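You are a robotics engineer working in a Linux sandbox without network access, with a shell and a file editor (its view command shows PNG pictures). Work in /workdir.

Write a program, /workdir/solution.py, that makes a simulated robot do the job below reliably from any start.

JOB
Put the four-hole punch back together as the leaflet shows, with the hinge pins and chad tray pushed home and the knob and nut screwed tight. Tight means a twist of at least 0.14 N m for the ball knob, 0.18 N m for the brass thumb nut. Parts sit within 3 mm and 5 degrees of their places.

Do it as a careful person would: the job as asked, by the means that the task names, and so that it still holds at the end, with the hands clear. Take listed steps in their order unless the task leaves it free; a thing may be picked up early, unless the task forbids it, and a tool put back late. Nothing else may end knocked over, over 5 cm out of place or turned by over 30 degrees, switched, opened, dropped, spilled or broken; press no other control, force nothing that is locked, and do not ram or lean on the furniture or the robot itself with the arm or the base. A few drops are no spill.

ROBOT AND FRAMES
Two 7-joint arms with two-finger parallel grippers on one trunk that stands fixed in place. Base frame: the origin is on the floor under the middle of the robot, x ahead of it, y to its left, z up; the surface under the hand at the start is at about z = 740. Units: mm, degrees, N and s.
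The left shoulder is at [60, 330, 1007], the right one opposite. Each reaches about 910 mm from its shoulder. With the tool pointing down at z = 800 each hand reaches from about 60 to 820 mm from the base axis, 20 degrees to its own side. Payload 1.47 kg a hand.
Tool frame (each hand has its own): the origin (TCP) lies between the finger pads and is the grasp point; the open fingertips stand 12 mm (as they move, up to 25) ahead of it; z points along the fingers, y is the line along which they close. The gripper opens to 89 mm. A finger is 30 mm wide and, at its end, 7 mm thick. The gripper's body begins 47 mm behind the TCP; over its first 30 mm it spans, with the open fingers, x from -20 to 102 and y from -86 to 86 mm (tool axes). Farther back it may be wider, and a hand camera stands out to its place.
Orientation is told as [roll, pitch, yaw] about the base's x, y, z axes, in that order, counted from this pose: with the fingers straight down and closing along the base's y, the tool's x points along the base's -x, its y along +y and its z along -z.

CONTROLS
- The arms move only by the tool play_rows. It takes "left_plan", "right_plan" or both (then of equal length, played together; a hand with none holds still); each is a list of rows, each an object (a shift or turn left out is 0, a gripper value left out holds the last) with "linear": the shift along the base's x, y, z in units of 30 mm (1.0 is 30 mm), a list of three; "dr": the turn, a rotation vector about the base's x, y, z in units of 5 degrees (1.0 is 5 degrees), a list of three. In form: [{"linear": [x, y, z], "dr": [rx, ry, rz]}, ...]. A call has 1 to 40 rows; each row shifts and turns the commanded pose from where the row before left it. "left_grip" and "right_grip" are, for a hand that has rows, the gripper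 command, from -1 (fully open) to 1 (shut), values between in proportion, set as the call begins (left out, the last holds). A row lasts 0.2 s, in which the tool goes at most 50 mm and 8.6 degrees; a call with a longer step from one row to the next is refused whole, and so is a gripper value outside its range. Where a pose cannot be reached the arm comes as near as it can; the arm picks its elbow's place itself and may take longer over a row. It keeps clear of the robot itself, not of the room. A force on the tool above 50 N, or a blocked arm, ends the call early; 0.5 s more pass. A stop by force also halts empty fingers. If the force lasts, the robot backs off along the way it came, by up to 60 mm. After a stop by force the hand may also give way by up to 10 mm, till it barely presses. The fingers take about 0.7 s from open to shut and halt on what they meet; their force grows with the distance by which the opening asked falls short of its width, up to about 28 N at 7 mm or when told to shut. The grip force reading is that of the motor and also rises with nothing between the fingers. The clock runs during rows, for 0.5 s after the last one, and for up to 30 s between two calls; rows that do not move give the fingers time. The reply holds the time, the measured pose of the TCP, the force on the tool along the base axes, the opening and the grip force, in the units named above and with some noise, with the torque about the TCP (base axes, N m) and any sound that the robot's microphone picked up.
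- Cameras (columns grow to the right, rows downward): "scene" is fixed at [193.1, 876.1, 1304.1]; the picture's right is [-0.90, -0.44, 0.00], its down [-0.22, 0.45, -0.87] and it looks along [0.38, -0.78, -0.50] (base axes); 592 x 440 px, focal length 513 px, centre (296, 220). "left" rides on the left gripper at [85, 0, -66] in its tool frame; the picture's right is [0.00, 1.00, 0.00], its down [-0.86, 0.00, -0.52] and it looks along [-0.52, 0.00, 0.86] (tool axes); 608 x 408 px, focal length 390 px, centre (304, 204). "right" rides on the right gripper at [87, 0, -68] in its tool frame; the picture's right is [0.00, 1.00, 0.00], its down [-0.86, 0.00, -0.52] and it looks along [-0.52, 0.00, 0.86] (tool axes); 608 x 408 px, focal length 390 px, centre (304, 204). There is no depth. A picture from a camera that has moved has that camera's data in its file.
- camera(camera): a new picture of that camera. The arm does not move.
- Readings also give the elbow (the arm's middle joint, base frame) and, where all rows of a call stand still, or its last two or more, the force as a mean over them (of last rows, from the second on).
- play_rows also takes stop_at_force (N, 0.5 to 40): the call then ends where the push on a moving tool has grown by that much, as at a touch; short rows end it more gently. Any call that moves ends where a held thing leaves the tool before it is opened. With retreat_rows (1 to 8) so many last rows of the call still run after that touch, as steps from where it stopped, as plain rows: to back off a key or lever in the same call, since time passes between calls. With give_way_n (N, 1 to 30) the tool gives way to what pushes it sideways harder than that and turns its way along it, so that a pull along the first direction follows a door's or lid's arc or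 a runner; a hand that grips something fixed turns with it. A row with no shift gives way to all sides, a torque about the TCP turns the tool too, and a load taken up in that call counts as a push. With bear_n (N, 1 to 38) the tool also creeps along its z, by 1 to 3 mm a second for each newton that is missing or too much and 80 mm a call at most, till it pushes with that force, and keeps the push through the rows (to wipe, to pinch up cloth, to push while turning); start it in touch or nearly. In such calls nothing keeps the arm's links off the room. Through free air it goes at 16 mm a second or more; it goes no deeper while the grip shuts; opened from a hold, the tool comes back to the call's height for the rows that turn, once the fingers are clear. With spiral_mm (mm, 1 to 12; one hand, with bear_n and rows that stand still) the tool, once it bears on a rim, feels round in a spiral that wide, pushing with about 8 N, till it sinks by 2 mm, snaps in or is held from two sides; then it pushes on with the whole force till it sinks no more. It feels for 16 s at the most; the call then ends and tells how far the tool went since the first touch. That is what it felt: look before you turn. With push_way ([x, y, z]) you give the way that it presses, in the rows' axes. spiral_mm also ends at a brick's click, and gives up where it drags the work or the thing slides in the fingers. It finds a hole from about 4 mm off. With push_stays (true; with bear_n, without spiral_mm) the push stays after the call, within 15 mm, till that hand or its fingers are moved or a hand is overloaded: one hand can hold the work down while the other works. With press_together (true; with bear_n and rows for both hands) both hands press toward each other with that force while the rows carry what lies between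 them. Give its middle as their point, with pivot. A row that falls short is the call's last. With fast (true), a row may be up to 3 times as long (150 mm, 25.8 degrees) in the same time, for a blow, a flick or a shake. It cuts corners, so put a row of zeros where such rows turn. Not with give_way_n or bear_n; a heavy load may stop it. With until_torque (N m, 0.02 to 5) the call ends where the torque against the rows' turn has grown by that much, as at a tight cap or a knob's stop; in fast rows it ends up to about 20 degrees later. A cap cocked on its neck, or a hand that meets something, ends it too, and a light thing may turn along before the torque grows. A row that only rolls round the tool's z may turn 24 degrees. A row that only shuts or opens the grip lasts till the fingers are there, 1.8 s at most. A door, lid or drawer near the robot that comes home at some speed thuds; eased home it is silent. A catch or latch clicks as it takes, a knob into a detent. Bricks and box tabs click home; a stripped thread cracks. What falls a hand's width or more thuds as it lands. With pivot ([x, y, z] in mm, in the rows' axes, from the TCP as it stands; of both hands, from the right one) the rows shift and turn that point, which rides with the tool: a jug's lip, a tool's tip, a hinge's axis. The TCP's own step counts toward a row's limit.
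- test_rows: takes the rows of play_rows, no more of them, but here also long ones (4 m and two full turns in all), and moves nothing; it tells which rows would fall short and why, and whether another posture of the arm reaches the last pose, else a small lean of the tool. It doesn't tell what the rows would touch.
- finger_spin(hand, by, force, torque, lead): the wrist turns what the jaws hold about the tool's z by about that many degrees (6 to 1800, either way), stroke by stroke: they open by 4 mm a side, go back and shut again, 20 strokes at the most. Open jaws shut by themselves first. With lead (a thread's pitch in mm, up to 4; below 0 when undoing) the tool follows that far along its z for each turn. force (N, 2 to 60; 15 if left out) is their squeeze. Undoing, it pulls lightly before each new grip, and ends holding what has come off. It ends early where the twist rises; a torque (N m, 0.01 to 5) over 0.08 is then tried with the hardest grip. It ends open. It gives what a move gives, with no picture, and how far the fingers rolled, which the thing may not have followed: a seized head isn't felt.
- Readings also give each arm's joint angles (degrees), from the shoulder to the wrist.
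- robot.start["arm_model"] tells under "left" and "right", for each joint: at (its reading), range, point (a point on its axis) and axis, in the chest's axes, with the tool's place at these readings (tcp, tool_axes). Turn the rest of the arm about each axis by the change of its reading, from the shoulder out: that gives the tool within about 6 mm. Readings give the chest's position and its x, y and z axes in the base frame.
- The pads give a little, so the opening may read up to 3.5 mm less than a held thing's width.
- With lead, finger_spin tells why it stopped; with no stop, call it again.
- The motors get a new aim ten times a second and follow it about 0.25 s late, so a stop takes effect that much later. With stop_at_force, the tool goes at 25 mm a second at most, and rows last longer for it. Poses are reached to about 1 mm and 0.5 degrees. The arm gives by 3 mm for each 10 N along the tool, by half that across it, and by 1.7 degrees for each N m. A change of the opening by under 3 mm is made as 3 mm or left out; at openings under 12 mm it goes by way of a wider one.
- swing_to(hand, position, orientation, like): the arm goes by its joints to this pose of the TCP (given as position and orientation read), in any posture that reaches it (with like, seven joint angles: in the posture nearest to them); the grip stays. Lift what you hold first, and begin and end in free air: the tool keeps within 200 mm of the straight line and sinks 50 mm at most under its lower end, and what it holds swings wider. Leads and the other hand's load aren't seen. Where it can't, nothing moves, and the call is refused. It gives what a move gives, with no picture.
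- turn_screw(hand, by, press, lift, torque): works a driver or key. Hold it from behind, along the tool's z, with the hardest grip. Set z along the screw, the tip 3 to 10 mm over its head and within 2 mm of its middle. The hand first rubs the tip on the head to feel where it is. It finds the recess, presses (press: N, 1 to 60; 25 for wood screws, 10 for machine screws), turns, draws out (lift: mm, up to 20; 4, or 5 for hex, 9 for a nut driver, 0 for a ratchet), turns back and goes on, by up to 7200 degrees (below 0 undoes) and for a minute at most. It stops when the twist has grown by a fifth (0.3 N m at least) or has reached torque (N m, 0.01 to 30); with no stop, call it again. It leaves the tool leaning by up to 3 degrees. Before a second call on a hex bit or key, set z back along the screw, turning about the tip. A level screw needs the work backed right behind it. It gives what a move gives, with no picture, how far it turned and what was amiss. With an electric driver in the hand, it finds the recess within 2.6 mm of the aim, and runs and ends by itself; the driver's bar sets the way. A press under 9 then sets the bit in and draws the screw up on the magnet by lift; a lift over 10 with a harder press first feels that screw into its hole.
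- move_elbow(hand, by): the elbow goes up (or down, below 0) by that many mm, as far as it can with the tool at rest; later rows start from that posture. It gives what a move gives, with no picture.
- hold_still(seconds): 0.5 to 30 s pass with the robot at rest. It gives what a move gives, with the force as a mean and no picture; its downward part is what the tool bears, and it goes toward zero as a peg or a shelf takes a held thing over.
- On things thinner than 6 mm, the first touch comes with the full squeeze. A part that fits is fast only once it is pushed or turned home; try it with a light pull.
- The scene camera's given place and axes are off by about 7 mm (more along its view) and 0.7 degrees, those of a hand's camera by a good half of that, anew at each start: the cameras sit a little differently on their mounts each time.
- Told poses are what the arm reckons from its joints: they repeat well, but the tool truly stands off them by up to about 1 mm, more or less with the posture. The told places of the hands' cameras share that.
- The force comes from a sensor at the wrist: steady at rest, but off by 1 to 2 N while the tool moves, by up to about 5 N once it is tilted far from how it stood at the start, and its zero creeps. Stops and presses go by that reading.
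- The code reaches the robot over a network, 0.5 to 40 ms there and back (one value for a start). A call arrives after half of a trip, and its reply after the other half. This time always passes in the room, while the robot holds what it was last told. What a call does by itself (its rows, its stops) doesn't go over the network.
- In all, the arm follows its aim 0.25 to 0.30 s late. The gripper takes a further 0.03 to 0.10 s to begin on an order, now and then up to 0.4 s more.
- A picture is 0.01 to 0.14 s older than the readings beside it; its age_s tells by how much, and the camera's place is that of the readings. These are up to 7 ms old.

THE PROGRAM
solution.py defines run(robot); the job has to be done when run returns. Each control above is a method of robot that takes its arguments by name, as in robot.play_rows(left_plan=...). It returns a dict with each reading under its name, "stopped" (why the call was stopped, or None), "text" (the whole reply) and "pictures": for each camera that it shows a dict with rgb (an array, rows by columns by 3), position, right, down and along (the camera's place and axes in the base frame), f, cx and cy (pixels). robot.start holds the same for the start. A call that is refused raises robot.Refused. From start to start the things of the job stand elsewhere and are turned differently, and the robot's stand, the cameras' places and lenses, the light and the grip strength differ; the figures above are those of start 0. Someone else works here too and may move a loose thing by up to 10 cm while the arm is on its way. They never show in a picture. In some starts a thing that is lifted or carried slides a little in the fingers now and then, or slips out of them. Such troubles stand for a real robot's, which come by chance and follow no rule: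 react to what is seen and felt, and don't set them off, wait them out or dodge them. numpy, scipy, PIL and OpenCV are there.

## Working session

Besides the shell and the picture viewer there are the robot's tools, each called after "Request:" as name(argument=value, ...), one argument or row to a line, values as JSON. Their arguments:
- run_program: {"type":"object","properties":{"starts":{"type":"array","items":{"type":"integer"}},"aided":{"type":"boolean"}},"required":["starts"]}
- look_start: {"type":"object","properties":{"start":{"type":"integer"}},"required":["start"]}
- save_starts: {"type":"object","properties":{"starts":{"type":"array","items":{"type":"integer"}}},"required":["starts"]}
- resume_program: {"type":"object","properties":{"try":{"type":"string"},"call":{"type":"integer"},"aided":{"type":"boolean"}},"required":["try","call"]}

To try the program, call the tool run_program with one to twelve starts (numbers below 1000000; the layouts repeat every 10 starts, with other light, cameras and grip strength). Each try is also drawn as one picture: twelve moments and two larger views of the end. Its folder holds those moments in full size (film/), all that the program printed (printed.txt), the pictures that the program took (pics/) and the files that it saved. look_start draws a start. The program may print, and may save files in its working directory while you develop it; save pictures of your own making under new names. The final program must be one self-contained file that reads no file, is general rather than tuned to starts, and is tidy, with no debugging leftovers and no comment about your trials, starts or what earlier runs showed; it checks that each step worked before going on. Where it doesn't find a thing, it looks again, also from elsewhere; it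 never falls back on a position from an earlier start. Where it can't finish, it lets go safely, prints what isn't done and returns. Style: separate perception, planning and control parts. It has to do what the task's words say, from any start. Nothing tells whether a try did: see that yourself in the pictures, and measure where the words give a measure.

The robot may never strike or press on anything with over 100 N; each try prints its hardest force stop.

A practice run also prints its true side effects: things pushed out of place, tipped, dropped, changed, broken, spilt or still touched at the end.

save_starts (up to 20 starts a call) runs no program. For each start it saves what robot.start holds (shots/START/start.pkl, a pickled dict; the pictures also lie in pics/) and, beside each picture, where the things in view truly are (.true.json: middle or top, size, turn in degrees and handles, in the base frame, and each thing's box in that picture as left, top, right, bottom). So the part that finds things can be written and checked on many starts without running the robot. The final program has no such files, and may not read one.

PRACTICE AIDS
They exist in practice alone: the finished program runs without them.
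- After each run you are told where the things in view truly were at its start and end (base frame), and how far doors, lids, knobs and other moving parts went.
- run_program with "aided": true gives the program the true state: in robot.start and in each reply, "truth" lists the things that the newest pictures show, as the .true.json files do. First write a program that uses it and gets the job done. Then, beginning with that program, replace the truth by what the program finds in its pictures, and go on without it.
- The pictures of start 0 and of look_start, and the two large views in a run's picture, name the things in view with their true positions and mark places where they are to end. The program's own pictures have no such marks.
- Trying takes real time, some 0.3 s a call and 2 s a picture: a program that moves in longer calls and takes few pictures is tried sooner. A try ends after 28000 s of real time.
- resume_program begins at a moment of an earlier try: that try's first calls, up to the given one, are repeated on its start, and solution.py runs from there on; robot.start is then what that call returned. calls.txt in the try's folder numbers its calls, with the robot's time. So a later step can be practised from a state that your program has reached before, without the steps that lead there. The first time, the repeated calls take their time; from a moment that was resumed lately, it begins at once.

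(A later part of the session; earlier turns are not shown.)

View /workdir/pics/m.png

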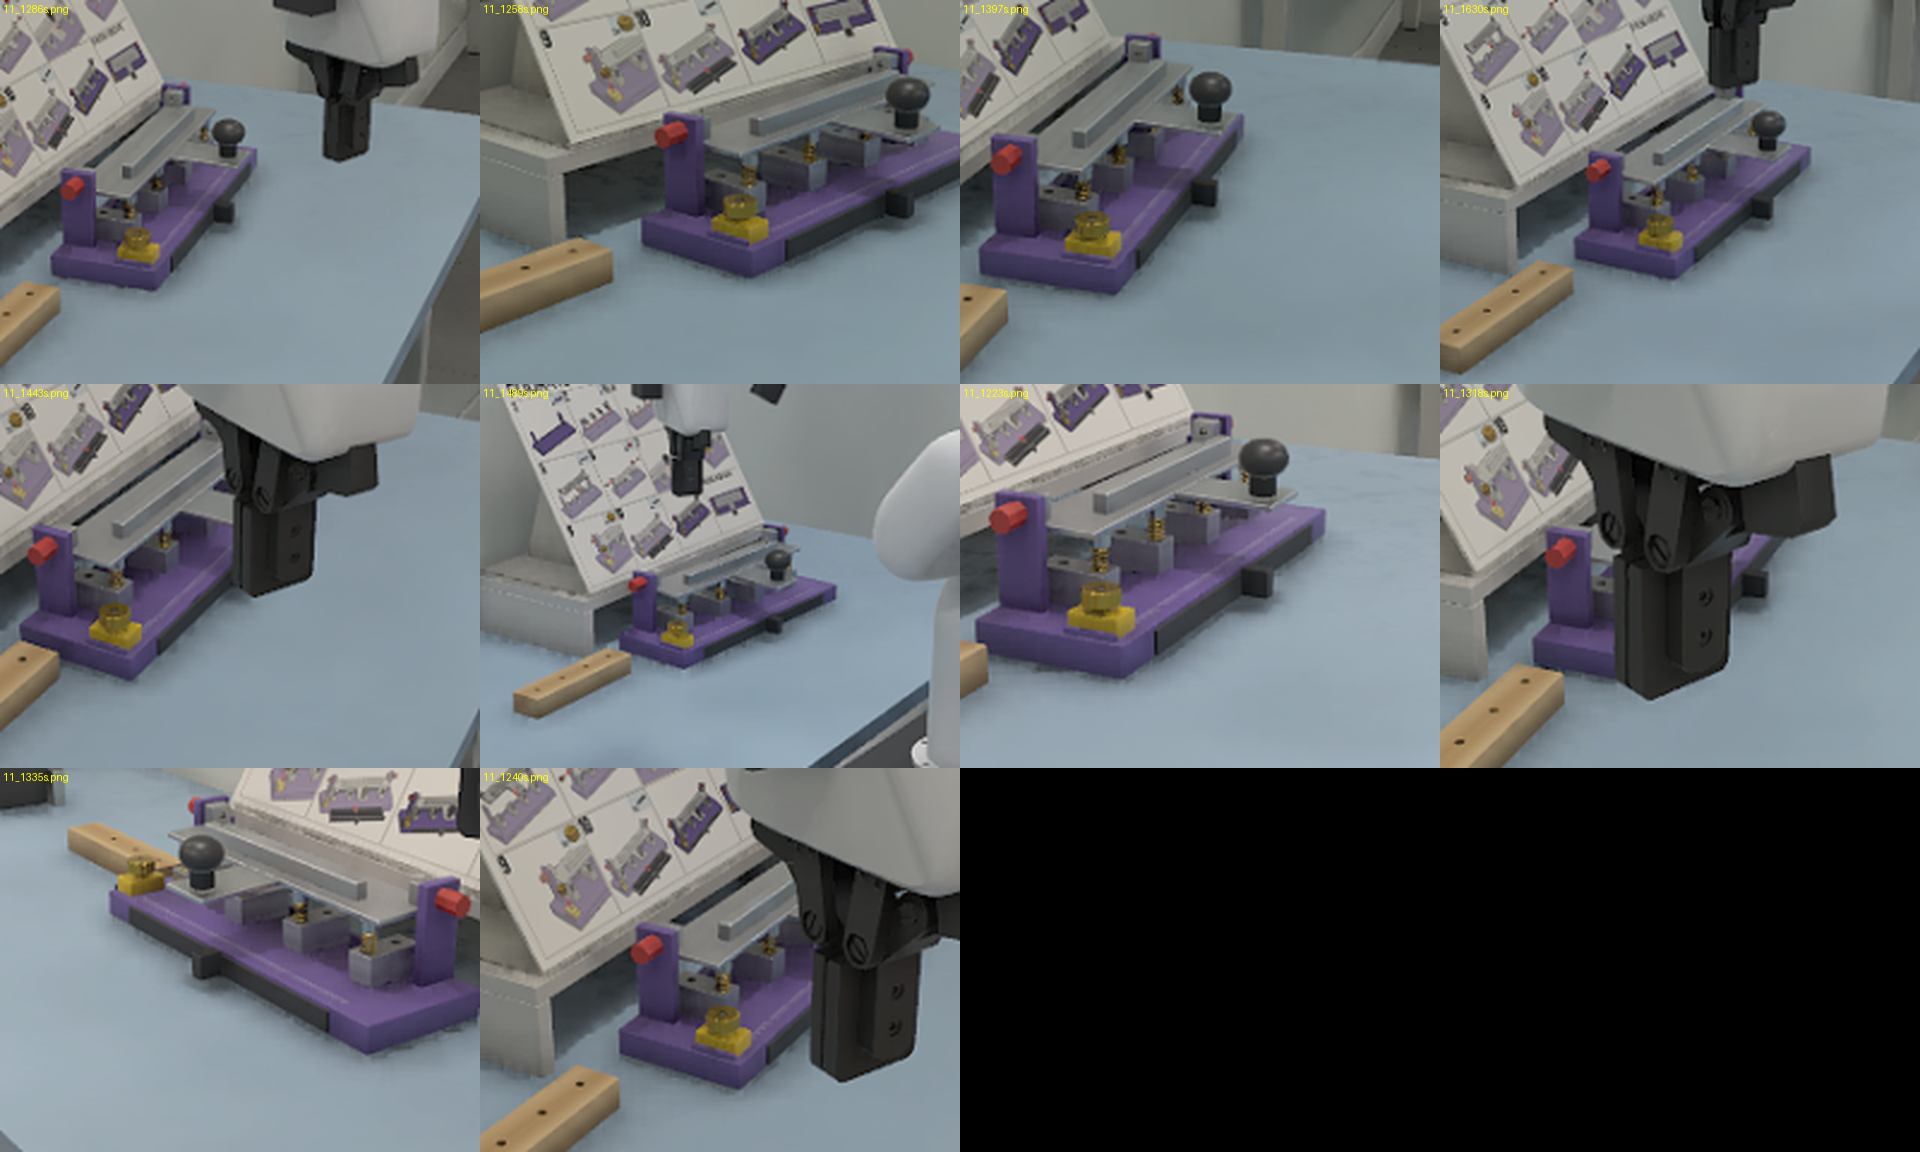

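View /workdir/pics/m2.png

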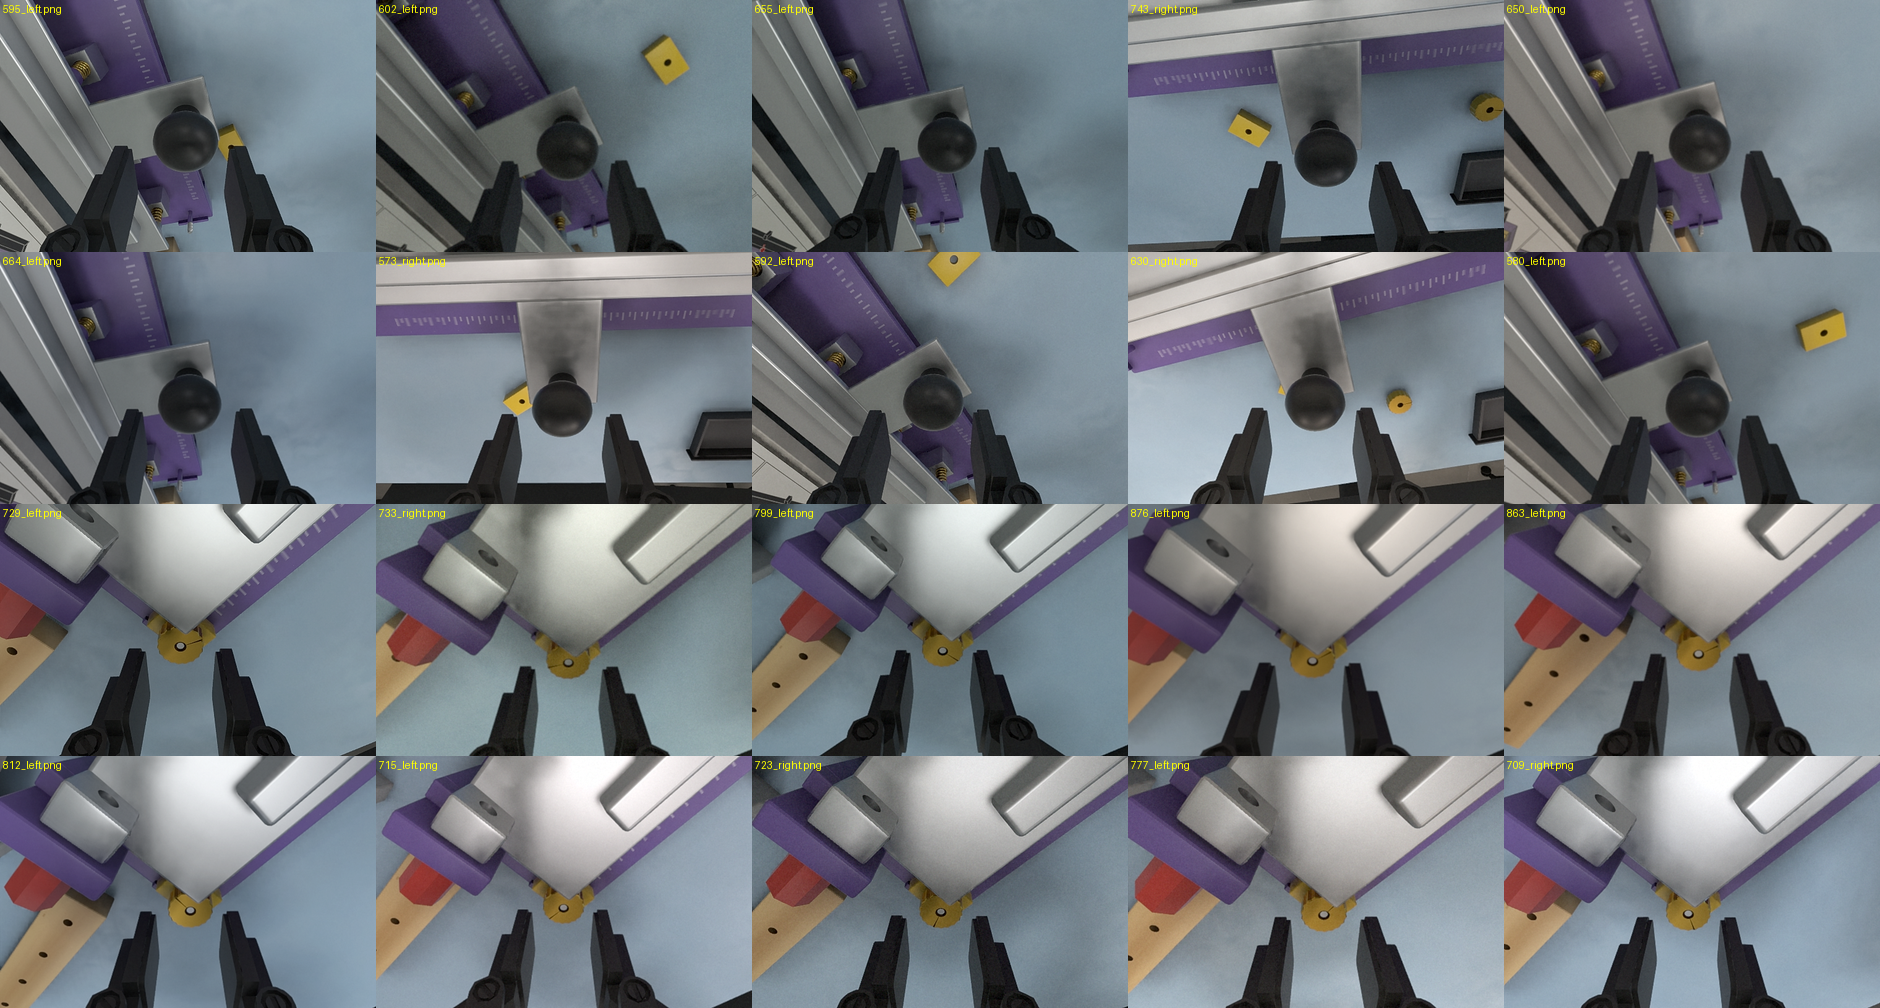

